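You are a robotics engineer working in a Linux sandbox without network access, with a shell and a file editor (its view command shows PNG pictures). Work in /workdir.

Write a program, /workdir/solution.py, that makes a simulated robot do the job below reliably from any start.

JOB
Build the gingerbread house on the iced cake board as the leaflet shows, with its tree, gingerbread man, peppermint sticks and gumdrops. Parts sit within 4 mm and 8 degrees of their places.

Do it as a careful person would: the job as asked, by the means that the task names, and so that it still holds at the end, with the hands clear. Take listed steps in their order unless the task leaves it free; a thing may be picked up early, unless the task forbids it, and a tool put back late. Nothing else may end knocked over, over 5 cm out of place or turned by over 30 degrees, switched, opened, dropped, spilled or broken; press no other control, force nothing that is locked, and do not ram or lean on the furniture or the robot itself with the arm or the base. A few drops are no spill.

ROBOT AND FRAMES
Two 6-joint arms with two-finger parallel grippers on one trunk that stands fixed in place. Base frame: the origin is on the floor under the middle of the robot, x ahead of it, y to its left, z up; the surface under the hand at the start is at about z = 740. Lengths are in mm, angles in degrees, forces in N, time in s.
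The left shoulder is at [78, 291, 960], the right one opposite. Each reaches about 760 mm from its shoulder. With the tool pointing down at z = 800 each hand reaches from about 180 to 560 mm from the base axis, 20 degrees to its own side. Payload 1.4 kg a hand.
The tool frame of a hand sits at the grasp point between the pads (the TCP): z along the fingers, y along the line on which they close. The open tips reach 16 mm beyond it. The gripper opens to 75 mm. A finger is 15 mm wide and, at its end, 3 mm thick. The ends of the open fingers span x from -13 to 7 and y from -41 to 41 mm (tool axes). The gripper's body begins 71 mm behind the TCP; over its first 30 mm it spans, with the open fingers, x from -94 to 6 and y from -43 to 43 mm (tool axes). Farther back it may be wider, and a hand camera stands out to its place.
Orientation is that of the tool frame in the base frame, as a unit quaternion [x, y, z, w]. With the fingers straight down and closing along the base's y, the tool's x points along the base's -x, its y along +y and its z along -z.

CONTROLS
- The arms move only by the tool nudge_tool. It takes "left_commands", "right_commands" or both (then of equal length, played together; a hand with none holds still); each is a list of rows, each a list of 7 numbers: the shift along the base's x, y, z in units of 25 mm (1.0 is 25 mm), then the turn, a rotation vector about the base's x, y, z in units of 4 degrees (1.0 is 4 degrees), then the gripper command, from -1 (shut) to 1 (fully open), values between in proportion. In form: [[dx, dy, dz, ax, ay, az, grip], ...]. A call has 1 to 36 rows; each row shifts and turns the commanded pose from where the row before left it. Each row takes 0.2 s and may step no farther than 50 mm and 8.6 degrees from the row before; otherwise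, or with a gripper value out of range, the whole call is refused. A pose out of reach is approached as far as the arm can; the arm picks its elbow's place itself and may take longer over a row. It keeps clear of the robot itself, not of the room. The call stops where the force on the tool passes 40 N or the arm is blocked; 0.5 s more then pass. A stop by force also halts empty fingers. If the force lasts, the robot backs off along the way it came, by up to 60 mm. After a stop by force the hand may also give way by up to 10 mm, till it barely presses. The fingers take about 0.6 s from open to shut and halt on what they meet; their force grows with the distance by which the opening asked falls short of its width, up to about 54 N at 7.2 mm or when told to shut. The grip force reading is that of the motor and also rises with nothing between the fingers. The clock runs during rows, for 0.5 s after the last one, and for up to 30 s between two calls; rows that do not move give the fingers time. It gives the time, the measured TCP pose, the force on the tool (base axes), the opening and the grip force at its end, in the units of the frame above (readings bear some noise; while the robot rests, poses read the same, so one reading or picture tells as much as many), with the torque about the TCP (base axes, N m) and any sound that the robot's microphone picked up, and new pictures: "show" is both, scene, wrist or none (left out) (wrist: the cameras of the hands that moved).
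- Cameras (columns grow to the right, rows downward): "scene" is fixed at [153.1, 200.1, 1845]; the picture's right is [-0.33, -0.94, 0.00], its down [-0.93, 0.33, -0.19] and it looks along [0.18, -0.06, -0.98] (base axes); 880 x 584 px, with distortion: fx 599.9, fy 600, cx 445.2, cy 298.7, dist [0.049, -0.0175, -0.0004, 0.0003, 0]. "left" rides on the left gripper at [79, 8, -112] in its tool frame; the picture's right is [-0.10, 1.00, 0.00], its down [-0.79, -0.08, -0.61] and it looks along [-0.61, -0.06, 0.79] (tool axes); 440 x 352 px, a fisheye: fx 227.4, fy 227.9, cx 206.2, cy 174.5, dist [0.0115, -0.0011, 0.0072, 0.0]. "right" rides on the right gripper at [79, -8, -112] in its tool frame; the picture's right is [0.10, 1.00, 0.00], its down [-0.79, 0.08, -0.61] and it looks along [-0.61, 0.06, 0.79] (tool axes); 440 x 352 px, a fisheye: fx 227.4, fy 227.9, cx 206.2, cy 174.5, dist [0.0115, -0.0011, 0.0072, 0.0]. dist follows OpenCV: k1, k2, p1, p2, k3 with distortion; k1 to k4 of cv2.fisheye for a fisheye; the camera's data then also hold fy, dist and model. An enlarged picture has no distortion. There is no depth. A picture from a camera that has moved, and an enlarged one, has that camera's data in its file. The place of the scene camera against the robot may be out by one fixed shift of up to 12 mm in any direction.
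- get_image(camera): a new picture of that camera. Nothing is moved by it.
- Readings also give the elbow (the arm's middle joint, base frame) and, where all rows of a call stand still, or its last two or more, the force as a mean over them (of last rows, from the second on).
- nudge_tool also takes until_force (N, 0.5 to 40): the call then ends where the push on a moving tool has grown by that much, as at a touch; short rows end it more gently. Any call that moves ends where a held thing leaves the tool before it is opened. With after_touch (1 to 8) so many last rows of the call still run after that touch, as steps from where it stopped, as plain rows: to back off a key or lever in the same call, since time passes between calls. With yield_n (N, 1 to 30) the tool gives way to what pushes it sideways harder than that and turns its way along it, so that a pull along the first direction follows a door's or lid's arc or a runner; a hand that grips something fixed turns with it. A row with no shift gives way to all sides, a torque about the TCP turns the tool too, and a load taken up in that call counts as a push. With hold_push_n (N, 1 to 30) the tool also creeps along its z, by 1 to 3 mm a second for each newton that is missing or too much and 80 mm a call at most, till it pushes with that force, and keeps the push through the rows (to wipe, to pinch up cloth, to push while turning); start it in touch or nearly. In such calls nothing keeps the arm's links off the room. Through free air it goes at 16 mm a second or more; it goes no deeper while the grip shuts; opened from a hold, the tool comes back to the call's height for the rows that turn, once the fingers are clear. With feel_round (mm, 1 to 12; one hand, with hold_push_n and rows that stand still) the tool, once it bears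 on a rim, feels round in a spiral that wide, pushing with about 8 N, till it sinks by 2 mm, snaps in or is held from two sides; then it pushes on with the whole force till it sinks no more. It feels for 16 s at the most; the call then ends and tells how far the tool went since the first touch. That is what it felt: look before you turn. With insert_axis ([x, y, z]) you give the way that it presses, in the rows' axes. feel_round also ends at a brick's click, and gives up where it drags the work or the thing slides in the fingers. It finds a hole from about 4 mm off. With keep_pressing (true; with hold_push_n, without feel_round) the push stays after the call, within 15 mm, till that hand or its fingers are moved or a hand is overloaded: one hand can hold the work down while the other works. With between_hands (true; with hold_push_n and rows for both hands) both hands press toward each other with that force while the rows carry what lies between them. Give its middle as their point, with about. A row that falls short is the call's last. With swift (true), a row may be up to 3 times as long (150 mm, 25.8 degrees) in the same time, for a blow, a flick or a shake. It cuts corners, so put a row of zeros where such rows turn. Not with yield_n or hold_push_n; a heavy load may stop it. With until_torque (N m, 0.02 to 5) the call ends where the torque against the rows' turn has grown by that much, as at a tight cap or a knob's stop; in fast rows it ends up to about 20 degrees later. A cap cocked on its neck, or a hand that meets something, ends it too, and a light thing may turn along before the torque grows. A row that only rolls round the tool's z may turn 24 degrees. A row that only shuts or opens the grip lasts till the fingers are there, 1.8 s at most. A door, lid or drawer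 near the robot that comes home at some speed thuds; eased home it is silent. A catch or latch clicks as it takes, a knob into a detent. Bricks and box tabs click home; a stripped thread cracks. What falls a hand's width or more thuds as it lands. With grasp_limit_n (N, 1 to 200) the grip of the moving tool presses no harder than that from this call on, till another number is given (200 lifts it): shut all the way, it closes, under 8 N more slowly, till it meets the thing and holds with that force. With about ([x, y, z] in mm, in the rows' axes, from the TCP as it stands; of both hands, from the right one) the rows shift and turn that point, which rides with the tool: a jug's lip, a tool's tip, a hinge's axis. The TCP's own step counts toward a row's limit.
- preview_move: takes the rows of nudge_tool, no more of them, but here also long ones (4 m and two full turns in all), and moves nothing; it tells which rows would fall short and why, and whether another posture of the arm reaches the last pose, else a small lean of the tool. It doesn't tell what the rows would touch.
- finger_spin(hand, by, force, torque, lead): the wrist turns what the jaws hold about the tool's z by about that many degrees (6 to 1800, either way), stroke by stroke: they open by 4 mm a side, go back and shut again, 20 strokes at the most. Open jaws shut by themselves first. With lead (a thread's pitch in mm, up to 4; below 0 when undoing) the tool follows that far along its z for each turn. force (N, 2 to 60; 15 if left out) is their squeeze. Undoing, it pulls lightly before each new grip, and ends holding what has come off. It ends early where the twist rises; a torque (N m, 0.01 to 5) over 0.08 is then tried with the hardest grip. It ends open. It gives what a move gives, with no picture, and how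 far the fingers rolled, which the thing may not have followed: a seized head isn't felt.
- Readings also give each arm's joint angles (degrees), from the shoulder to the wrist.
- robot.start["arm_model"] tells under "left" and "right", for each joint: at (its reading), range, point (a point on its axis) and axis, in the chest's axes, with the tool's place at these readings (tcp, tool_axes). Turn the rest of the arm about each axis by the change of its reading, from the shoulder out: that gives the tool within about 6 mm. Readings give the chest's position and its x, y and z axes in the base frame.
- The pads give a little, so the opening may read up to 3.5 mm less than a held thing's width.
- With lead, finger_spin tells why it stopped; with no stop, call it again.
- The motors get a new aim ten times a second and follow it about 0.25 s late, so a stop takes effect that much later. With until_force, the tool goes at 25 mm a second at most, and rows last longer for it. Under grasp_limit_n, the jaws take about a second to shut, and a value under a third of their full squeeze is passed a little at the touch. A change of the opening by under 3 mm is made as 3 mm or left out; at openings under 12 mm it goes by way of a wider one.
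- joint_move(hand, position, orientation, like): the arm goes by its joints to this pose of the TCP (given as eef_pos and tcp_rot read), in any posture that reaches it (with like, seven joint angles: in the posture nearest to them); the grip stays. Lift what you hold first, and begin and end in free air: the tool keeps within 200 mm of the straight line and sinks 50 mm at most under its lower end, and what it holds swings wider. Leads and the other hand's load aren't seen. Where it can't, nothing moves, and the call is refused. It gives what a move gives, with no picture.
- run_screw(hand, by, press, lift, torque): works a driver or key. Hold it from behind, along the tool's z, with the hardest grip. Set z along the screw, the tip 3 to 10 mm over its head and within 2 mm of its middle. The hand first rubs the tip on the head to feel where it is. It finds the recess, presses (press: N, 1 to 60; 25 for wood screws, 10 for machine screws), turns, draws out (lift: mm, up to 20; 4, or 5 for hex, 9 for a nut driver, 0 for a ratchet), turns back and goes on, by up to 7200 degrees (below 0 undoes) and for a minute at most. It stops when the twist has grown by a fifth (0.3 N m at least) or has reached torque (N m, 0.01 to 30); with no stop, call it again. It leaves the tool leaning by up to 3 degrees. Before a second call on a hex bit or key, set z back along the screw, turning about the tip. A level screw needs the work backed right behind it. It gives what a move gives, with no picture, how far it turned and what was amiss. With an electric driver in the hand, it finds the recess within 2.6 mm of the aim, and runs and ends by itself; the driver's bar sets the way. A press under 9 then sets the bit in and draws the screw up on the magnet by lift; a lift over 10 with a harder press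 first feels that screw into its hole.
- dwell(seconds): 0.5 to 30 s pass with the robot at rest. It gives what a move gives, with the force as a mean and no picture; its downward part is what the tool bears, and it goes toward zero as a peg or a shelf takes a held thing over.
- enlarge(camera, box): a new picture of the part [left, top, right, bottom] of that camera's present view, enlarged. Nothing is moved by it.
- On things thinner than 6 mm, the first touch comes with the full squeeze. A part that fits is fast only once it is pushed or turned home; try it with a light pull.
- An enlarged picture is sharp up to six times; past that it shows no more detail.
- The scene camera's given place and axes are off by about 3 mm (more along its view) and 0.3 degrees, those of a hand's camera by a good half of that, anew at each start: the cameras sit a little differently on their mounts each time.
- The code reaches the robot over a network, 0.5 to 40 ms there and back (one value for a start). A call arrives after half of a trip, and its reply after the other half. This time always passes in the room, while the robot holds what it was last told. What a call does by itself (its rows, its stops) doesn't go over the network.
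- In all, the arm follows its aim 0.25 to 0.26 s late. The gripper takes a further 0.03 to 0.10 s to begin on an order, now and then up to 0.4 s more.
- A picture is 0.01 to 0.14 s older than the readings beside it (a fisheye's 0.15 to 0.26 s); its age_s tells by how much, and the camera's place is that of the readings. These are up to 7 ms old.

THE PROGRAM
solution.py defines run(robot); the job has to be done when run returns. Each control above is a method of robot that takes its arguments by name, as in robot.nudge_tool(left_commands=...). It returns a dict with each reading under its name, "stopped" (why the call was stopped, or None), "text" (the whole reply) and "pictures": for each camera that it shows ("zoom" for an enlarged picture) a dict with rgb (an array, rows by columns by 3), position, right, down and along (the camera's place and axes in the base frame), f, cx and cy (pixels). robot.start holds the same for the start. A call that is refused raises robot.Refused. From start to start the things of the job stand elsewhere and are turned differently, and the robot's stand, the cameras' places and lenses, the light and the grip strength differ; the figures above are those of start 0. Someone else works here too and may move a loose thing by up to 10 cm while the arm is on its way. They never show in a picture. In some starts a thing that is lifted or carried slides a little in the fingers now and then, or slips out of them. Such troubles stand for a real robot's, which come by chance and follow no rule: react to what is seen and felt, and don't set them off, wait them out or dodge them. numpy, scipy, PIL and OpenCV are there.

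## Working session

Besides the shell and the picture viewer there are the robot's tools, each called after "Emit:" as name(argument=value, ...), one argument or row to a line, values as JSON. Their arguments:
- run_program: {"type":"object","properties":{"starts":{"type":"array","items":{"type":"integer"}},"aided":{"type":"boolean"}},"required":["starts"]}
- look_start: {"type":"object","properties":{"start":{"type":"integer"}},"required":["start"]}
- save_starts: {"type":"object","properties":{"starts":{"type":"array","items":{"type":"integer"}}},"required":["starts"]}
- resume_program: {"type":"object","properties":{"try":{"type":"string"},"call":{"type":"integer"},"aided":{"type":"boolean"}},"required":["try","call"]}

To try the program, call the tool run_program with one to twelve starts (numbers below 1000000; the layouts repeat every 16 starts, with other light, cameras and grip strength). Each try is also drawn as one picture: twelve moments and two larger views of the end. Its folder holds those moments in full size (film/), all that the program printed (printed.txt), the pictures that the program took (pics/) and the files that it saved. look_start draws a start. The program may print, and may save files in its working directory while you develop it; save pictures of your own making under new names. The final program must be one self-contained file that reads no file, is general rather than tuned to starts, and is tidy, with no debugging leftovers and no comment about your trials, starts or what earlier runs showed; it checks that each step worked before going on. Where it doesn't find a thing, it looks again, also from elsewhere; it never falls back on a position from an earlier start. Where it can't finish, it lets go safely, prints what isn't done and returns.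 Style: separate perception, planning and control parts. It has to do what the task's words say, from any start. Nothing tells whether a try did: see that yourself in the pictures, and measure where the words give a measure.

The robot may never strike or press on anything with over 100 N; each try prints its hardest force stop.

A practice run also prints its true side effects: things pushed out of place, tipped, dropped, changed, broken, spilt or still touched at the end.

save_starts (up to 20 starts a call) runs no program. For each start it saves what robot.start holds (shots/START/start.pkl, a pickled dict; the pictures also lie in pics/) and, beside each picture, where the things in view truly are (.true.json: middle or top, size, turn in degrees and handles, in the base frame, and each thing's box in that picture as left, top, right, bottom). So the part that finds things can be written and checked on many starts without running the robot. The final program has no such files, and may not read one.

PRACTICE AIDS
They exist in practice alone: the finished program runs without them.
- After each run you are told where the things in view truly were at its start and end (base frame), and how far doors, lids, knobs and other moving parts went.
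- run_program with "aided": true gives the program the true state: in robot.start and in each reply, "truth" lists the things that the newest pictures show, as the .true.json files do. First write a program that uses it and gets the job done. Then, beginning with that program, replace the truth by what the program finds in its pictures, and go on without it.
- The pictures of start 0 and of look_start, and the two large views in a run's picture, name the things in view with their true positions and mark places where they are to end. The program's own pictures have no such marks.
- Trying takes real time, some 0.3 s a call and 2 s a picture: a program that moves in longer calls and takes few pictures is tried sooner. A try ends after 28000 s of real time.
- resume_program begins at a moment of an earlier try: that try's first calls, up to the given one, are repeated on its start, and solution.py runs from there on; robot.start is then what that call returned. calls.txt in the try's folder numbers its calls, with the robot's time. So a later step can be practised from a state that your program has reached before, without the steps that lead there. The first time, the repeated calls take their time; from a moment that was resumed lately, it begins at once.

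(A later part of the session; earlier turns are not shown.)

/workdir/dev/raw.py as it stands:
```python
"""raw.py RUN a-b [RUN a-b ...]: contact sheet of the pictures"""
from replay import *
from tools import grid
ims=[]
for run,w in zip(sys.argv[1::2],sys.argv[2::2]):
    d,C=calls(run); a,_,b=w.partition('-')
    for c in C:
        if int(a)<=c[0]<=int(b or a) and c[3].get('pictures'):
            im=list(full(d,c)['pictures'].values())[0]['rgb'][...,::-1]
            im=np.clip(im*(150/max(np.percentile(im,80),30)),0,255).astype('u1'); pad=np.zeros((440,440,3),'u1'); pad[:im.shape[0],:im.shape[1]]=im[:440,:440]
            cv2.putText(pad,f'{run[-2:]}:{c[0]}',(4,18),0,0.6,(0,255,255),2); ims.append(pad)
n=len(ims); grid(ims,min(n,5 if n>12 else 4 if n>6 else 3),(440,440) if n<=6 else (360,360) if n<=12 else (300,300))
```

View /tmp/v.png

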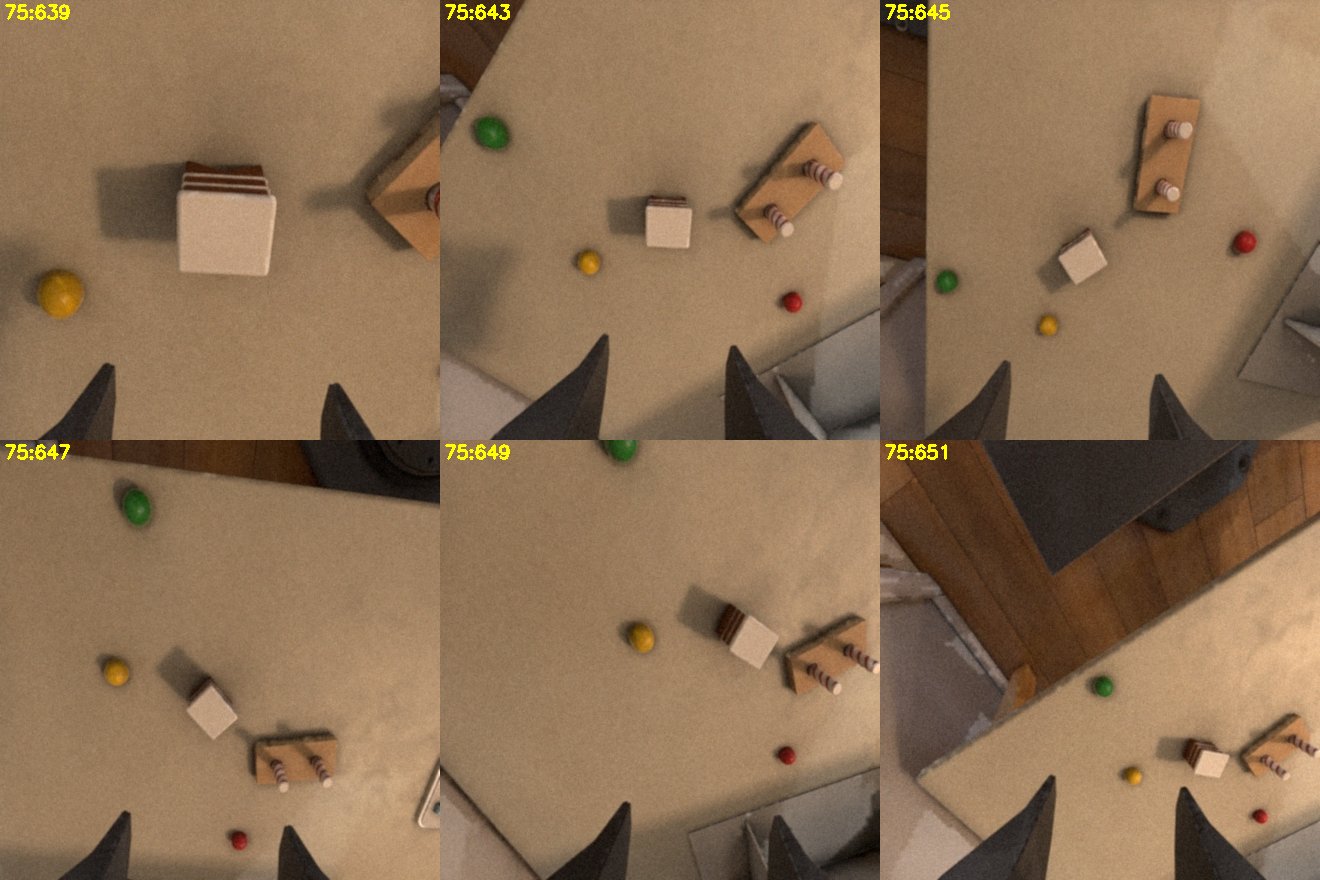

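```bash
cd /workdir/dev; for r in 64 65 68 69 70 72 75 78 79; do grep -h RESYNC ../runs/048_start$r/log.txt | sed "s/^/$r /; s/ RESYNC//" | cut -c1-70; done | paste - - ; for r in 65 68 72 78; do echo == $r; grep -B3 -A3 "TROUBLE Lost lost sight of the [ygs]" ../runs/048_start$r/log.txt | cut -c1-150 | grep -v "^--" | head -$([ $r = 78 ] && echo 18 || echo 7); done
```

```text
64 [652 875s] left [0.2 -0.0 -0.0 1.8 -3.4 -1.1]	64 [656 906s] left [2.3 2.4 -3.7 1.0 3.7 2.6]
64 [700 1020s] right [0.1 -2.3 4.3 -2.5 -0.7 -0.6]	68 [74 149s] right [-2.2 -0.4 1.1 -0.1 -2.5 -3.7]
68 [695 1069s] left [2.0 -0.5 0.5 0.5 1.3 0.5]	70 [449 720s] left [0.3 -1.7 4.3 -2.6 -0.0 0.3]
70 [1055 1345s] right [0.1 -2.5 4.9 -2.9 -0.6 -0.8]	75 [695 908s] right [-2.0 -0.3 0.6 -0.3 -1.0 -2.2]
75 [849 1083s] left [1.7 -0.8 0.9 -0.3 0.2 0.8]	78 [280 420s] left [-0.1 -2.0 4.1 -3.4 0.0 -0.2]
78 [611 750s] left [0.5 -2.1 4.5 -3.0 0.8 1.0]	
== 65
[887 1126s]   look yellow gumdrop (29,0.78) (29,0.78) hand [0.1 -0.1 0.5] thing [0.7 1.0 0.0] 0.70
[889 1129s]     scattered 12 0.00 0.00
[889 1129s]   look yellow gumdrop (0,0.00) (0,0.00) hand [0.0 0.0 0.0] thing [0.0 0.0 0.0] 0.00
[889 1129s] TROUBLE Lost lost sight of the yellow gumdrop
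[894 1137s] seek yellow gumdrop ((1.00,326,-420,0,2)) 1
[894 1137s] PLAN yellow gumdrop right 2.00 0 20.00 [0.0 -0.0 -1.0 -0.0 0.0 20.5] 
[896 1145s]   look yellow gumdrop (30,0.88) (30,0.88) hand [0.2 0.0 -1.7] thing [0.6 -1.2 -0.0] 2.80
== 68
[879 1287s]   look yellow gumdrop (28,0.76) (28,0.76) hand [0.7 0.1 -0.6] thing [4.4 0.0 -0.0] 0.60
[881 1290s]     scattered 12 0.00 0.00
[881 1290s]   look yellow gumdrop (0,0.00) (0,0.00) hand [0.0 0.0 0.0] thing [0.0 0.0 0.0] 0.00
[881 1290s] TROUBLE Lost lost sight of the yellow gumdrop
[886 1300s] seek yellow gumdrop ((0.94,172,-211,0,2)) 1
[886 1300s] PLAN yellow gumdrop right 5.70 0 10.00 [-0.2 -0.2 -0.9 1.7 1.7 20.1] 
[889 1314s]   look yellow gumdrop (31,1.00) (31,1.00) hand [0.5 0.2 -1.6] thing [0.5 -1.9 -0.0] 2.30
== 72
[1022 1276s] PLAN green gumdrop right 5.80 0 10.00 [0.1 0.6 -0.8 -1.0 -3.9 19.2] 
[1025 1291s]     scattered 12 0.00 0.00
[1025 1291s]   look green gumdrop (0,0.00) (0,0.00) hand [0.0 0.0 0.0] thing [0.0 0.0 0.0] 0.00
[1025 1291s] TROUBLE Lost lost sight of the green gumdrop
[1030 1303s] seek green gumdrop ((1.00,555,-186,0,2)) 1
[1030 1303s] PLAN green gumdrop right 2.60 0 20.00 [0.0 0.1 -1.0 -0.0 -0.6 20.5] 
[1033 1317s]   look green gumdrop (37,0.84) (37,0.84) hand [0.2 -0.3 2.2] thing [-2.2 -0.2 0.0] 0.00
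== 78
[1199 1484s] PLAN stick right 1.60 0 20.00 [0.2 -0.6 -0.8 -1.2 4.3 53.4] 
[1202 1504s]     scattered 12 0.00 0.00
[1202 1504s]   look stick (0,0.00) (0,0.00) hand [0.0 0.0 0.0] thing [0.0 0.0 0.0] 0.00
[1202 1504s] TROUBLE Lost lost sight of the stick holder
[1207 1513s] seek stick holder ((0.83,581,-174,78,2)) 1
[1207 1513s] PLAN stick right 1.30 0 20.00 [0.1 -0.6 -0.8 -1.0 3.9 53.7] 
[1209 1530s]     scattered 12 0.00 0.00
[1209 1530s]   look stick (0,0.00) (0,0.00) hand [0.0 0.0 0.0] thing [0.0 0.0 0.0] 0.00
[1209 1530s] TROUBLE Lost lost sight of the stick holder
[1214 1539s] seek stick holder ((0.80,578,-174,78,2)) 1
[1214 1539s] PLAN stick right 1.70 0 20.00 [-0.0 -0.6 -0.8 0.0 4.5 53.4] 
[1216 1556s]     scattered 12 0.00 0.00
[1216 1556s]   look stick (0,0.00) (0,0.00) hand [0.0 0.0 0.0] thing [0.0 0.0 0.0] 0.00
[1216 1556s] TROUBLE Lost lost sight of the stick holder
[1221 1565s] seek stick holder ((0.80,580,-173,77,2)) 1
[1221 1565s] PLAN stick right 1.80 0 20.00 [-0.0 -0.7 -0.7 0.0 4.9 52.9] 
[1223 1580s]   look stick (120,0.80) (31,0.72) hand [-0.3 -0.1 -0.3] thing [0.7 0.3 -0.0] 0.10
```

```bash
cd /workdir/dev; ./py raw.py 048_start65 887-889 048_start68 879-881 048_start72 1025 048_start78 1202 048_start78 1223; grep -n "FEWEST" -B2 -A6 src/d_vision.py | sed -n 1,50p
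```

```text
7-# How far (pixels) edges are sought in the successive rounds of a fit.
8-NARROW, WIDE = (8, 5, 3), (24, 16, 10, 6, 3)
9:SCATTERED_FITS, FEWEST_POINTS = 10, 10
10-STEP_KERNEL = np.array([0.7, 1, 0.8, 0, -0.8, -1, -0.7]) / 2.5
11-LINE_KERNEL = np.array([-0.6, -0.7, -0.4, 0.2, 0.9, 1.2, 0.9, 0.2, -0.4, -0.7, -0.6]) / 2.5
12-
13-
14-class Body:
15-    """A frame whose pose is estimated, relative to its parent; it may carry a mesh."""
--
254-        chosen = [o for o in self.outlines if o.body in bodies and camera in (None, o.view.camera)]
255-        good = sum(int(np.sum((o.weight > 0.3) & (np.abs(o.misses()) < 1.8))) for o in chosen)
256:        return good, good / max(sum(len(o.points) for o in chosen), FEWEST_POINTS)
257-
258-    def closeness(self, body):
259-        """From 0 to 1: how closely a body's outline follows the edges."""
260-        merits = [o.weight / (1 + o.misses() ** 2) for o in self.outlines if o.body is body]
261-        return float(np.mean(np.concatenate(merits))) if merits else 0.0
262-
```

View /tmp/v.png

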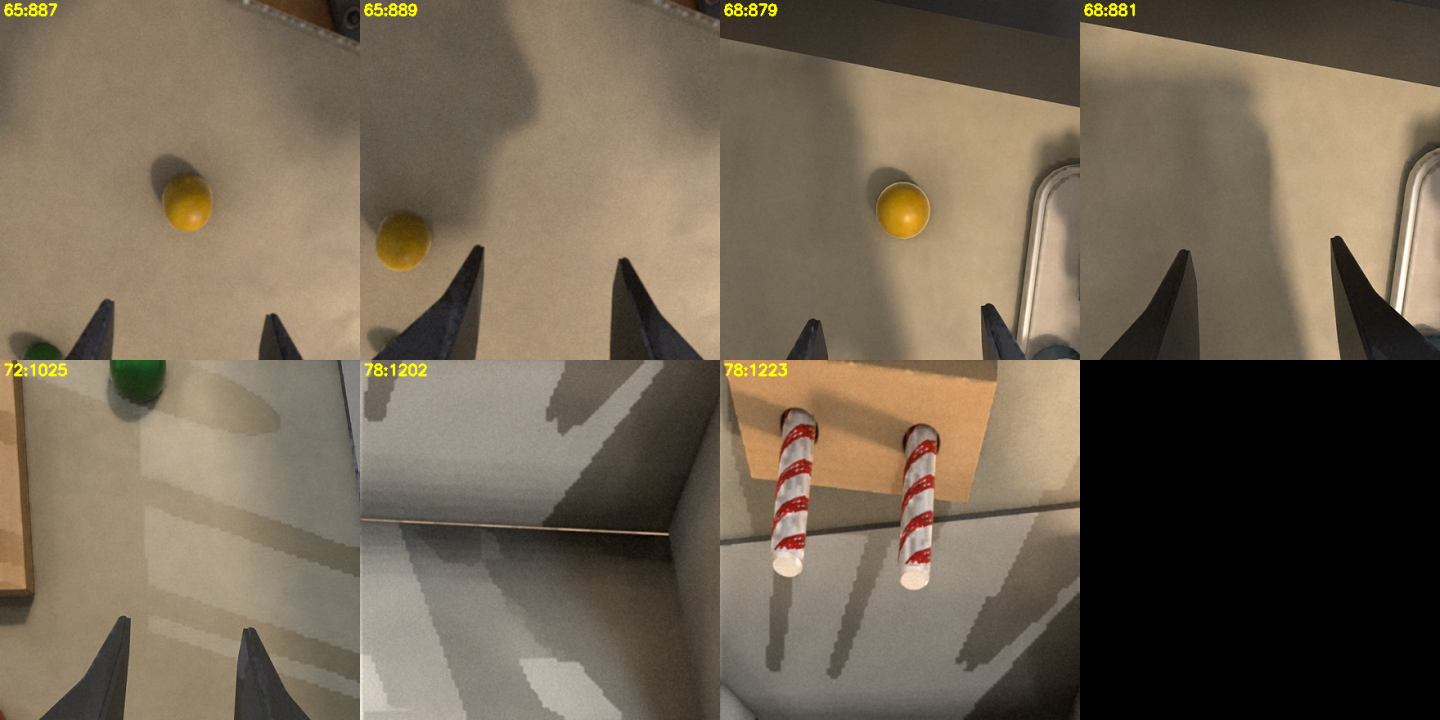

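```bash
cd /workdir/dev; wc src/*; cat src/l_handle.py
```

```text
   188    879   7135 src/a_geometry.py
   172   1359   9593 src/b_kit.py
    32    255   1739 src/c_hand.py
   279   1766  14702 src/d_vision.py
   141    945   8053 src/e_search.py
    86    585   4379 src/f_kinematics.py
   247   1459  12969 src/g_arm.py
   210   1447  12048 src/h_scene.py
   186   1200  10386 src/i_space.py
   244   1770  13214 src/j_plan.py
   185   1056   9425 src/k_moves.py
   530   3120  27141 src/l_handle.py
   121    504   4865 src/m_job.py
  2621  16345 135649 total
from k_moves import *

# ======================================================================================
# Control: taking a part and setting it in its place
# ======================================================================================

# How hard (N) parts are held; the cookies that are taken by their faces bear more.
SQUEEZE, FACE_SQUEEZE = {"roof": 3, "chimney": 5, "stick": 10, "lower tree half": 3, "upper tree half": 3}, 14
LIGHT_SQUEEZE = 3
# How closely (mm) a part is lined up before it goes past a catch, and the shifts tried when it is caught all the same.
LINED_UP, USUALLY_LINED_UP = {"roof": 0.8, "window gable": 1.1, "doorway gable": 1.1, "upper tree half": 1.1}, 1.6
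SHIFTS = 0, 0, 1.2, -1.2, 0.6, -0.6, 2.2, -2.2
# How much of its outline has to show for a site, and for a part that has been let go.
LEAST_SITE_SHARE, SHOWS, ROUND_SHOWS, SHOWS_WELL = 0.4, 0.52, 0.33, 0.7
# How much more, or less, of the outline than usual has to show for a thing that is to be taken.
CLEARNESS = {"chimney": 1.4, **dict.fromkeys(ROUND, 0.75)}
# How far a part may be off its place, and the leans at which a cookie that has toppled rests on the icing.
OFF_MM, OFF_DEGREES, TOPPLED = 3.8, 7.0, (34, -34)
PINCHES = np.linspace(0.94, 1.0, 5)
# Shutting the fingers can shatter the door. So they are set a little too narrow, and slide on to it over its round top.
WEDGE_GAPS, WEDGE_ASKS, WEDGE_HEIGHT = (28.65, 29.55), (29.1, 28.8, 29.4, 28.5, 29.7), 30.0
DOOR_WIDTH, DOOR_SQUEEZE = 30.1, 7


class Lost(Trouble):
    """A thing is not where it was thought to be."""

    def __init__(self, thing):
        super().__init__(f"lost sight of the {thing.name}")
        self.thing = thing


class Fallen(Lost):
    """A part has left the hand, or its place."""


class Moved(Trouble):
    """A thing has been found too far from where it was thought to be for the plan to hold."""


def spread_in_hand(arm, mm, degrees):
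    """How far a held part may have slid, in its own axes: along the pads, and round the line between them."""
    closing = np.abs(arm.held.local[1, :3])
    return np.r_[np.hypot(mm * (1 - closing ** 2), 0.5), np.hypot(degrees * closing, 1.0)]


def hover_height(scene, arm, T, direction, least):
    """The least height over a tool pose at which the arm has room to settle."""
    space, load = Space(scene, arm, other_postures=[]), load_of(arm)
    heights, rooms = least + np.arange(0, 45, 4.0), []
    for posture in arm.linkage.posture(raised(T, heights, direction)):
        reached = within_limits(arm, posture, 0.4)
        way = np.linspace(posture, arm.run_up(posture, -direction), 4) if reached else None
        rooms.append(space.clearance(way, max(arm.gap, arm.opening), load).min() if reached else -FAR)
    return heights[np.argmax(np.minimum(rooms, 3.0))]


def standoff(scene, arm, T, direction, heights, room=10.0):
    """A posture at the first of these heights over a tool pose that has room; else drawn back from it."""
    drawn_back = arm.linkage.nearest(T, arm.posture) - np.radians([[0, a + 0.09 * heights[0], 0, 0, 0, 0] for a in (2, 5, 9)])
    postures = arm.linkage.posture(raised(T, [*heights, heights[0] + 20], direction))
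    postures = np.vstack([postures[within_limits(arm, postures, 0.4)], drawn_back])
    rooms = Space(scene, arm, other_postures=[]).clearance(postures, max(arm.gap, arm.opening), load_of(arm))
    return postures[np.argmax(np.minimum(rooms, room))]


def look_at_loose(scene, arm, part, mm, degrees, least):
    """Corrects where the hand is against a part that it is to take; at least this share of the outline has to show."""
    root, first_look = part.chain()[-1], mm > 8
    around = apply(part.world, part.corners())
    view = arm.close_up(np.vstack([around + (30, 30, 0), around - (30, 30, 0)]))
    family, before, started = scene.family(root), root.local, arm.tool.local
    if first_look and root.name == "chimney" and root not in scene.fallen:
        scene.seek(root, [scene.snapshot(arm, view)], before[:2, 3] + [(-25,), (25,)], (4, 1), 3)
    free = {arm.tool: HAND_SPREAD * (1.6 if first_look else 1), root: resting(root, mm, degrees)}
    fit = best_fit([view], family, scene.near(part.position), free, 0.65 * (mm > 3))
    log("  look", part.name, fit.support(family), fit.support([part]), "hand", pose_twist(inverse(started) @ arm.tool.local)[:3], "thing", pose_twist(inverse(before) @ root.local)[:3], round(gap_between(before, root.local)[1], 1))
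    show(fit, [view])  # DEV
    if fit.support(family)[1] < least * CLEARNESS.get(root.name, 1):
        root.local, arm.tool.local = before, started
        raise Lost(root)
    if part.parent and part in scene.fallen and fit.support([part])[1] < 0.5 * least:
        raise Fallen(part)
    arm.adopt_tool_pose()
    if np.any(np.greater(gap_between(before, root.local), (25, 20))):
        raise Moved(f"the {root.name} has been moved")


def narrow_for_door(arm):
    """The opening comes in steps of a millimetre. The last order is too small a change to move the fingers; it keeps the
    gripper from closing on its own when the door parts them."""
    for opening in 3 * WEDGE_ASKS:
        arm.grip(opening - 5, 1, grasp_limit_n=200)
        arm.grip(opening, 1)
        arm.grip(DOOR_WIDTH, grasp_limit_n=DOOR_SQUEEZE)
        log("  narrowed", opening, arm.gap)
        if WEDGE_GAPS[0] < arm.gap < WEDGE_GAPS[1]:
            return
    raise Trouble("the fingers cannot be set for the door")


def hover_over(scene, transfer, least):
    """Brings the open hand to rest just over its grip on a part, looking on the way; gives the height."""
    arm, part = transfer.arm, transfer.part
    arm.opening = transfer.grasp.width + transfer.margin
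    for heights, mm, degrees in (((100, 85, 70), 12, 8), ((45, 35), 5, 3)):
        travel(scene, arm, standoff(scene, arm, transfer.pick_pose(), transfer.way_out, heights), -transfer.way_out)
        look_at_loose(scene, arm, part, mm, degrees, least)
        if not within_limits(arm, arm.linkage.posture(transfer.pick_pose()), 0.2):
            raise Trouble(f"the {part.name} is out of this grip's reach")
    if part.name == "door":
        narrow_for_door(arm)
    height = hover_height(scene, arm, transfer.pick_pose(), transfer.way_out, WEDGE_HEIGHT if part.name == "door" else 10)
    for tries in range(5):
        arm.close_in(transfer.pick_pose(height), -transfer.way_out)
        look_at_loose(scene, arm, part, 2, 1.5, least)
        miss = pose_twist(inverse(transfer.pick_pose(height)) @ arm.tool.world)
        log("  hover", height, miss[:3], np.degrees(miss[3:]))
        if abs(miss[1]) < 2 + 0.4 * tries and np.linalg.norm(miss[:3]) < 4 + tries and np.linalg.norm(miss[3:]) < 0.04 + 0.01 * tries:
            return height
    raise Trouble(f"the hand does not come to rest over the {part.name}")


def shut(arm, part, width):
    """Shuts the fingers on a part; they try again where they rub on the table, or have overshot and would pinch a roof."""
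    limit = FACE_SQUEEZE if width == COOKIE else SQUEEZE.get(part.name, LIGHT_SQUEEZE)
    for tries_left in (2, 1, 0):
        arm.grip(0, grasp_limit_n=limit)
        log("  gripped", arm.gap, arm.squeeze)
        if arm.gap > width + 2:
            arm.relax()
        elif part.name == "roof" and arm.squeeze > 2 * limit and tries_left:
            arm.grip(width + 6, 1)
        else:
            return


def take_hold(scene, transfer, least):
    """Grips a part where it stands; a look in which less than this share of the outline shows means that it has been moved."""
    arm, part, grasp = transfer.arm, transfer.part, transfer.grasp
    height = hover_over(scene, transfer, least)
    arm.creep(transfer.pick_pose(height), transfer.pick_pose(), stall=STALL * (1 + (part.name == "door")))
    look_at_loose(scene, arm, part, 1, 1, 0.6 * least)
    miss = pose_twist(inverse(transfer.pick_pose()) @ arm.tool.world)[:3]
    log("  down", miss, arm.gap, arm.squeeze)
    if np.linalg.norm(miss) > 5:
        raise Lost(part.chain()[-1])
    if part.name != "door":
        shut(arm, part, grasp.width)
    if abs(arm.gap - grasp.width + 1) > 3.5 or arm.squeeze < 0.5:
        raise Lost(part.chain()[-1])


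def pick(scene, transfer, least):
    """Takes a part and lifts it clear, noting how it could be put back."""
    arm, part, grasp = transfer.arm, transfer.part, transfer.grasp
    take_hold(scene, transfer, least)
    lay = part.lies
    if not lay:
        back = parking(scene, part, part.parent, part.local @ turn(X, transfer.lean))
        transfer.back = Transfer(part, back, arm, grasp, 0, back.places[0])
    slide, way = (inverse(transfer.pick_pose()) @ arm.tool.world)[:3, 3] * (1, 0, 1), transfer.way_out
    part.parent, part.local, arm.held = arm.tool, shift(*-slide) @ inverse(grasp.local), part
    scene.fallen.discard(part)
    if part.name == "roof":
        pinch(part, PINCHES.mean())
    draw_out(arm, way, 14, LIFT_OUT, part.local[:3, 3])
    log("  lifted", arm.gap, arm.squeeze)
    view = arm.close_up(apply(part.world, part.corners()))
    fit = best_fit([view], [part], scene.near(part.position), {part: spread_in_hand(arm, 2, 3)})
    if lay and part.name == "stick":
        centre_stick(part, [scene.snapshot(arm, view)])
    log("  in hand", fit.support([part]), degrees_of(inverse(fit.start[0]) @ part.local))
    show(fit, [view])  # DEV


def holds(arm, transfer):
    return arm.held is transfer.part and arm.gap > transfer.grasp.width - 4.5 and arm.squeeze > 0.3


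def let_go(scene, arm, site):
    """Notes that the part in a hand now stands on a site."""
    part, arm.held = arm.held, None
    part.attach(None if site is scene.ground else site)
    part.mesh = SHAPES[part.name]


def draw_out(arm, direction, carefully, in_all, point=(0, 0, 0)):
    """Moves the hand straight out of a tight place: first by creeping, and then freely."""
    start = arm.tool.world
    arm.creep(start, shift(*(carefully * direction)) @ start, point)
    arm.follow((arm.line(shift(*(in_all * direction)) @ start), 2 * FINE_PACE))


def pinch(part, share):
    """A roof gives in the grip: it gets narrower along the line between the fingers."""
    closing = part.local[1, :3]
    part.squash = pose(np.eye(3) - (1 - share) * np.outer(closing, closing))
    part.mesh = SHAPES[part.name].moved(part.squash)


def measure_pinch(part, views, watched, others, free):
    start, scores = [b.local for b in free], []
    for share in PINCHES:
        pinch(part, share)
        scores.append(Fit(views, watched, others, free, (16, *NARROW)).closeness(part))
        for body, local in zip(free, start):
            body.local = local
    weights = np.maximum(np.array(scores) - 0.75 * max(scores), 0) + 1e-9
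    log("  pinch", np.array(scores) * 100, np.average(PINCHES, weights=weights) * 100)
    pinch(part, np.average(PINCHES, weights=weights))


def look_at_site(scene, site, arms, part, spread, bases=(), pinched=False):
    """Corrects, from one or both hands' cameras, where they, a part and those it is to rest on are against a site."""
    around = apply(part.world, part.corners())
    under = np.c_[around[:, :2], np.full(8, BOARD_TOP)]
    views = [arm.close_up(np.vstack([around, under + (45, 45, 0), under - (45, 45, 0)])) for arm in arms]
    built = [b for b in scene.family(site) if b is not part]
    free = {part: spread, **{arm.tool: HAND_SPREAD for arm in arms}, **{base: (0.5, 0.5, 0.1, 0.3, 0.1, 0.3) for base in bases}}
    if built:
        free[site] = resting(site, 1.0, 0.3) if site is scene.board else resting(site, 3.0, 2.0)
    if pinched:
        measure_pinch(part, views, [part, *built], scene.near(part.position), free)
    fit = best_fit(views, [part, *built], scene.near(part.position), free, 0.35 if part.name in ROUND else 0.6)
    log("  board", [(fit.support(built, a.camera), fit.support([part], a.camera)) for a in arms], "part", degrees_of(inverse(fit.start[0]) @ part.local), "hands", [gap_between(s, a.tool.local) for s, a in zip(fit.start[1:], arms)])
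    show(fit, views)  # DEV
    if built and fit.support(built)[1] < LEAST_SITE_SHARE:
        for body, local in zip(fit.free, fit.start):
            body.local = local
        raise Lost(site)
    for arm in arms:
        arm.adopt_tool_pose()
    return fit


class Setting:
    """Brings a held part over its place, with the other hand watching, and lowers it into its seat."""

    def __init__(self, scene, transfer):
        self.scene, self.transfer, self.arm, self.part = scene, transfer, transfer.arm, transfer.part
        self.eyes, self.entry, self.drop = [self.arm], transfer.step.entry, transfer.step.drop
        self.site = transfer.step.site or scene.board
        self.bases = [b for b in scene.family(scene.board) if b.name in transfer.step.bases and b.name in COOKIES]
        self.trial = np.zeros(2)

    @property
    def place(self):
        return self.site.world @ self.transfer.place

    def astray(self, base):
        """How far the top of a part that this one fits into is off its own place, in this part's axes."""
        top = 0.8 * base.corners()[-1] * Z
        return (apply(base.local, top) - apply(self.scene.places[base], top)) * (1, 1, 0) @ self.transfer.place[:3, :3]

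    def track(self, height):
        """The pose that the part is to have at a height over its seat; on the last stretch it leads its bases back."""
        aside = np.mean([self.astray(base) for base in self.bases] or [np.zeros(3)], axis=0)
        return self.place @ shift(*(np.clip(height / 25, 0, 1) * aside)) @ shift(*self.trial, height)

    def tool_at(self, height):
        return self.track(height) @ inverse(self.part.local)

    @property
    def up(self):
        return unit((self.track(self.entry + 1) - self.track(self.entry))[:3, 3])

    def marks(self):
        """The points of the part that are caught, if it is."""
        return np.zeros((1, 3)) if self.part.name in ROUND else self.part.corners()[::2]

    def heights(self):
        return apply(inverse(self.track(0)) @ self.part.world, self.marks())[:, 2]

    def off_track(self):
        """By how much the worst of the marks is off its way down, along the part's x and y."""
        T = inverse(self.track(self.heights().mean())) @ self.part.world
        return np.abs(apply(T, self.marks()) - self.marks())[:, :2].max(axis=0)

    def look(self, mm, degrees, pinched=False):
        if not holds(self.arm, self.transfer):
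            raise Fallen(self.part)
        look_at_site(self.scene, self.site, self.eyes, self.part, spread_in_hand(self.arm, mm, degrees), self.bases, pinched)

    def watching_postures(self, own_postures):
        """Where the other hand sees the part well, and is clear of this arm in each of its postures."""
        points, normals, _ = surface(self.part.mesh, 12.0)
        T, watcher = self.part.world, self.scene.other(self.arm)
        return watching_postures(self.scene, watcher, apply(T, points), normals @ T[:3, :3].T, other_postures=own_postures)

    def approach(self):
        scene, arm, watcher = self.scene, self.arm, self.scene.other(self.arm)
        travel(scene, arm, standoff(scene, arm, self.tool_at(0), self.up, self.entry + np.array([30, 22, 14])), -self.up)
        with scene.supposing(self.part, None, self.track(self.entry)):
            postures = self.watching_postures([arm.posture, arm.linkage.nearest(self.tool_at(0), arm.posture)])
        self.eyes = [arm, watcher] if travel_to_any(scene, watcher, postures) else [arm]
        self.look(4, 4, self.part.name == "roof")

    def note(self, *what):  # DEV
        log(*what, self.heights(), "off", self.off_track(), "place", degrees_of(inverse(self.place) @ self.part.world), "TRUE", true_place(self.part, self.transfer), "astray", [self.astray(b)[:2] for b in self.bases])

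    def hover(self):
        """Comes to rest over the seat, closely enough for the rest to be made up on the way down."""
        height = hover_height(self.scene, self.arm, self.tool_at(0), self.up, self.entry + 11)
        for tries in range(6):
            self.arm.close_in(self.tool_at(height), -self.up)
            self.look(1, 1)
            miss = pose_twist(inverse(self.track(self.heights().mean())) @ self.part.world)
            self.note("  hover", height)  # DEV
            askew = miss[3:5] if self.part.name in ROUND else miss[3:]
            if np.linalg.norm(miss[:2]) < 2.2 + 0.3 * tries and np.degrees(np.abs(askew).max()) < 0.8 + 0.3 * tries:
                return
        raise Trouble(f"the {self.part.name} does not come to rest over its place")

    def descend(self, height, stall=STALL):
        """Lowers the part to a height over its seat, and looks; tells whether the hand got there."""
        now, arrived = self.heights().mean(), True
        if now > height + 1:
            arrived = self.arm.creep(self.tool_at(now), self.tool_at(height), self.part.local[:3, 3], stall)
            self.look(1, 1.5)
            self.note("  moved", height, arrived)  # DEV
        return arrived

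    def rise(self, height):
        """Lifts the part straight off what holds it up."""
        start, by = self.arm.tool.world, max(height - self.heights().min(), 4)
        self.arm.creep(start, shift(*(by * self.up)) @ start, self.part.local[:3, 3], 2 * STALL)
        self.look(2, 5)
        self.note("  risen")  # DEV

    def slide(self, by, point, stall):
        """Moves the hand by a little, in the place's axes."""
        start = self.arm.tool.world
        self.arm.creep(start, shift(*(self.place[:3, :3] @ by)) @ start, point, stall)

    def lined_up(self, axis, tries):
        miss, within = self.off_track() - 0.15 * tries, LINED_UP.get(self.part.name, USUALLY_LINED_UP)
        return miss[axis] < within and miss[1 - axis] < 2.2

    def sink(self, catch):
        """Lowers the part, pressing lightly; tells whether all its lower corners have come past the catch."""
        for depth in (catch - 5, catch - 7):
            arrived = self.descend(max(depth, 1.5 - self.drop), SOFT_STALL)
            heights = self.heights()
            if heights.max() < max(catch - 3.5, self.drop):
                return True
            if np.ptp(heights) > 3.5 or (not arrived and heights.max() < catch + 2):
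                break
        return False

    def get_past(self, catch, axis):
        """Lines the part up just over a catch and takes it past; if it is caught, tries a little to either side."""
        jams = 0
        for tries in range(12):
            self.trial[axis] = SHIFTS[jams % len(SHIFTS)]
            if catch == self.entry:
                self.hover()
            else:
                self.descend(catch + 12)
            self.descend(catch + 4.5)
            if self.lined_up(axis, tries):
                if self.sink(catch):
                    return
                log("  JAM", self.trial, self.heights())
                jams += 1
            self.rise(catch + (5 if catch == self.entry else 16))
        raise Trouble(f"the {self.part.name} does not go into its place")

    def push_home(self):
        for stall in (SOFT_STALL, STALL):
            self.descend(1.5 - self.drop, stall)
            if self.heights().max() < self.drop:
                return
        if self.heights().max() > self.drop + 2.5:
            raise Trouble(f"the {self.part.name} does not go all the way down")

    def steady(self):
        """Keeps the loosened fingers evenly round a cookie that stands by itself, and sets it upright if it leans on one."""
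        arm, part, pads = self.arm, self.part, PAD_DEPTH * Z
        for _ in range(3):
            look_at_site(self.scene, self.site, self.eyes, part, (0.7, 0.7, 0.3, 4, 0.5, 1))
            _, aside, height = apply(inverse(self.place) @ arm.tool.world, pads)
            lean = pose_twist(inverse(self.transfer.place) @ part.local)[3]
            leans = abs(lean) > np.radians(2.5)
            log("  steady", aside, np.degrees(lean), "TRUE", true_place(part, self.transfer))
            if abs(aside) < 2.5 and not leans:
                return
            self.slide((np.clip(aside + lean * height, -2.5, 2.5) * leans - aside) * Y, pads, STALL)

    def release(self):
        """Lets go in two steps, so that a part that rocks is still kept from falling."""
        scene, arm, part, step, width = self.scene, self.arm, self.part, self.transfer.step, self.transfer.grasp.width
        arm.relax()
        arm.grip(width + PLACE_MARGIN - 3.3, 2)
        let_go(scene, arm, self.site)
        if width == COOKIE and not step.bases and not step.site:
            with suppress(Lost):
                self.steady()
        arm.grip(width + PLACE_MARGIN, 2)
        part.local = blend(part.local, self.transfer.place, 1 if step.site else 0.5)
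        draw_out(arm, self.place[:3, 2], 24, 45, (0, 0, 10))

    def look_at_rest(self):
        """Finds the part that has been let go, in its place or leaning on the icing; gives the share of it that shows."""
        part, place, found = self.part, self.transfer.place, []
        guesses = [part.local] + [place @ shift(z=2) @ turn(X, lean) for lean in TOPPLED if part.name in COOKIES]
        for part.local in guesses:
            with suppress(Lost):
                fit = look_at_site(self.scene, self.site, self.eyes, part, (2, 2, 1, 3, 3, 3))
                found.append((fit.support([part])[1], part.local))
                log("  SET", part.name, degrees_of(inverse(place) @ part.local), fit.support([part]), "TRUE", true_place(part, self.transfer))
                if found[-1][0] > SHOWS_WELL:
                    break
        share, part.local = max(found, key=lambda result: result[0], default=(0, guesses[0]))
        return share

    def is_home(self):
        """Whether the part is in its place; the more often it has been set, the less an error of sight is let to count."""
        part = self.part
        miss = pose_twist(inverse(self.transfer.place @ part.middle) @ part.local @ part.middle)
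        miss[2], miss[5] = max(miss[2], miss[2] / 3), miss[5] * (part.name not in ROUND)
        lenience = 1 + 0.2 * sum(failed[0] is part for failed in self.scene.failed)
        lenience *= 0.75 if part.name == "chimney" else 1
        return np.linalg.norm(miss[:3]) < OFF_MM * lenience and np.degrees(np.linalg.norm(miss[3:])) < OFF_DEGREES * lenience

    def check(self):
        """Looks, from other sides too if need be, whether the part has stayed in its place."""
        scene, part, watcher, sightings = self.scene, self.part, self.scene.other(self.arm), []
        stands, expected = [watcher.camera.position], part.local
        for _ in range(4):
            share = self.look_at_rest()
            if share > (ROUND_SHOWS if part.name in ROUND else SHOWS):
                sightings.append((share, part.local))
                if self.is_home():
                    scene.places[part] = self.transfer.place
                    return
            _, part.local = max(sightings, key=lambda sighting: sighting[0], default=(0, expected))
            if len(sightings) == 2:
                break
            if travel_to_any(scene, watcher, away_from(watcher, self.watching_postures([self.arm.posture]), stands)):
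                self.eyes, stands = [self.arm, watcher], [*stands, watcher.camera.position]
        raise Trouble(f"the {part.name} is off its place") if sightings else Fallen(part)

    def carry_out(self):
        self.approach()
        try:
            for catch, axis in self.transfer.step.catches:
                self.get_past(catch, axis)
            self.push_home()
        except Trouble:
            if holds(self.arm, self.transfer):
                draw_out(self.arm, self.up, *np.maximum(self.entry - self.heights().min() + np.array([4, 20]), 5), self.part.local[:3, 3])
            raise
        self.release()
        if not self.transfer.step.site:
            self.check()


class RoofSetting(Setting):
    """The gables seldom stand just right for both slots, so a roof comes down aslant and takes one tab after the other."""

    def __init__(self, scene, transfer):
        super().__init__(scene, transfer)
        self.bases.sort(key=lambda gable: (inverse(transfer.place) @ gable.local)[1, 3])
        self.jams, self.low = [0, 0], 0
        self.choose_slant()

    def choose_slant(self):
        """The end that goes first is the one that suits the arm; or else that whose gable is farther off its place."""
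        costs = []
        for self.low in (0, 1):
            costs.append(strain(self.arm, self.tool_at(0)) - 0.5 * abs(self.astray(self.bases[self.low])[1]))
        self.low = int(np.argmin(costs))

    def marks(self):
        return apply(self.part.squash, ROOF_SLOTS)

    def track(self, height):
        gates = ROOF_SLOTS - self.marks() + [self.astray(gable) + SHIFTS[jams % len(SHIFTS)] * Y for gable, jams in zip(self.bases, self.jams)]
        side = 2 * self.low - 1
        aside = gates.mean(axis=0) * (0.5, 1, 0) + (height - TAB_HEIGHT) / SLANT_DROP * side * (gates[1] - gates[0]) / 2 * Y
        return self.place @ shift(*aside[:2], height) @ turn(X, -side * SLANT)

    def heights(self):
        return apply(inverse(self.place) @ self.part.world, self.marks())[:, 2]

    def get_past(self, catch, axis):
        for tries in range(12):
            self.choose_slant()
            self.hover()
            self.descend(catch + 4.5)
            if self.lined_up(axis, tries):
                for end, height in ((self.low, TAB_HEIGHT - 1), (1 - self.low, 0)):
                    self.descend(height, SOFT_STALL)
                    if self.heights()[end] > TAB_HEIGHT - 3:
                        log("  JAM", end, self.low, self.heights())
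                        self.jams[end] += 1
                        break
                else:
                    return
            self.rise(TAB_HEIGHT + 5)
        raise Trouble("a roof does not go over the gables' tabs")

    def push_home(self):
        """Presses the roof down; if it has drawn the gables aside on its way, it takes them back."""
        self.slide(-(self.heights().mean() + 2) * Z, self.part.local[:3, 3], SOFT_STALL)
        self.look(1, 1.5)
        aside = (inverse(self.place) @ self.part.world)[1, 3]
        self.note("  pressed")  # DEV
        if abs(aside) > 1.3:
            self.slide(-aside * Y, self.part.local[:3, 3], SOFT_STALL)


def set_down(scene, transfer):
    on_gables = transfer.part.name == "roof" and transfer.step.bases
    (RoofSetting if on_gables else Setting)(scene, transfer).carry_out()


def draw_board(scene, transfer):
    """Takes the board by a pair of its beads of icing and draws it over the table."""
    arm, board = transfer.arm, scene.board
    take_hold(scene, transfer, 0.5)
    moved = board.world @ transfer.place @ inverse(board.world)
    arm.follow((arm.line(moved @ arm.tool.world), FINE_PACE), **STEADILY)
    board.local = board.local @ transfer.place
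    arm.relax()
    arm.grip(transfer.grasp.width + transfer.margin)
    draw_out(arm, Z, 14, 60)
    look_at_loose(scene, arm, board, 12, 8, 0.5)
    log("  drawn", board.local[:2, 3], yaw_of(board.local))
```

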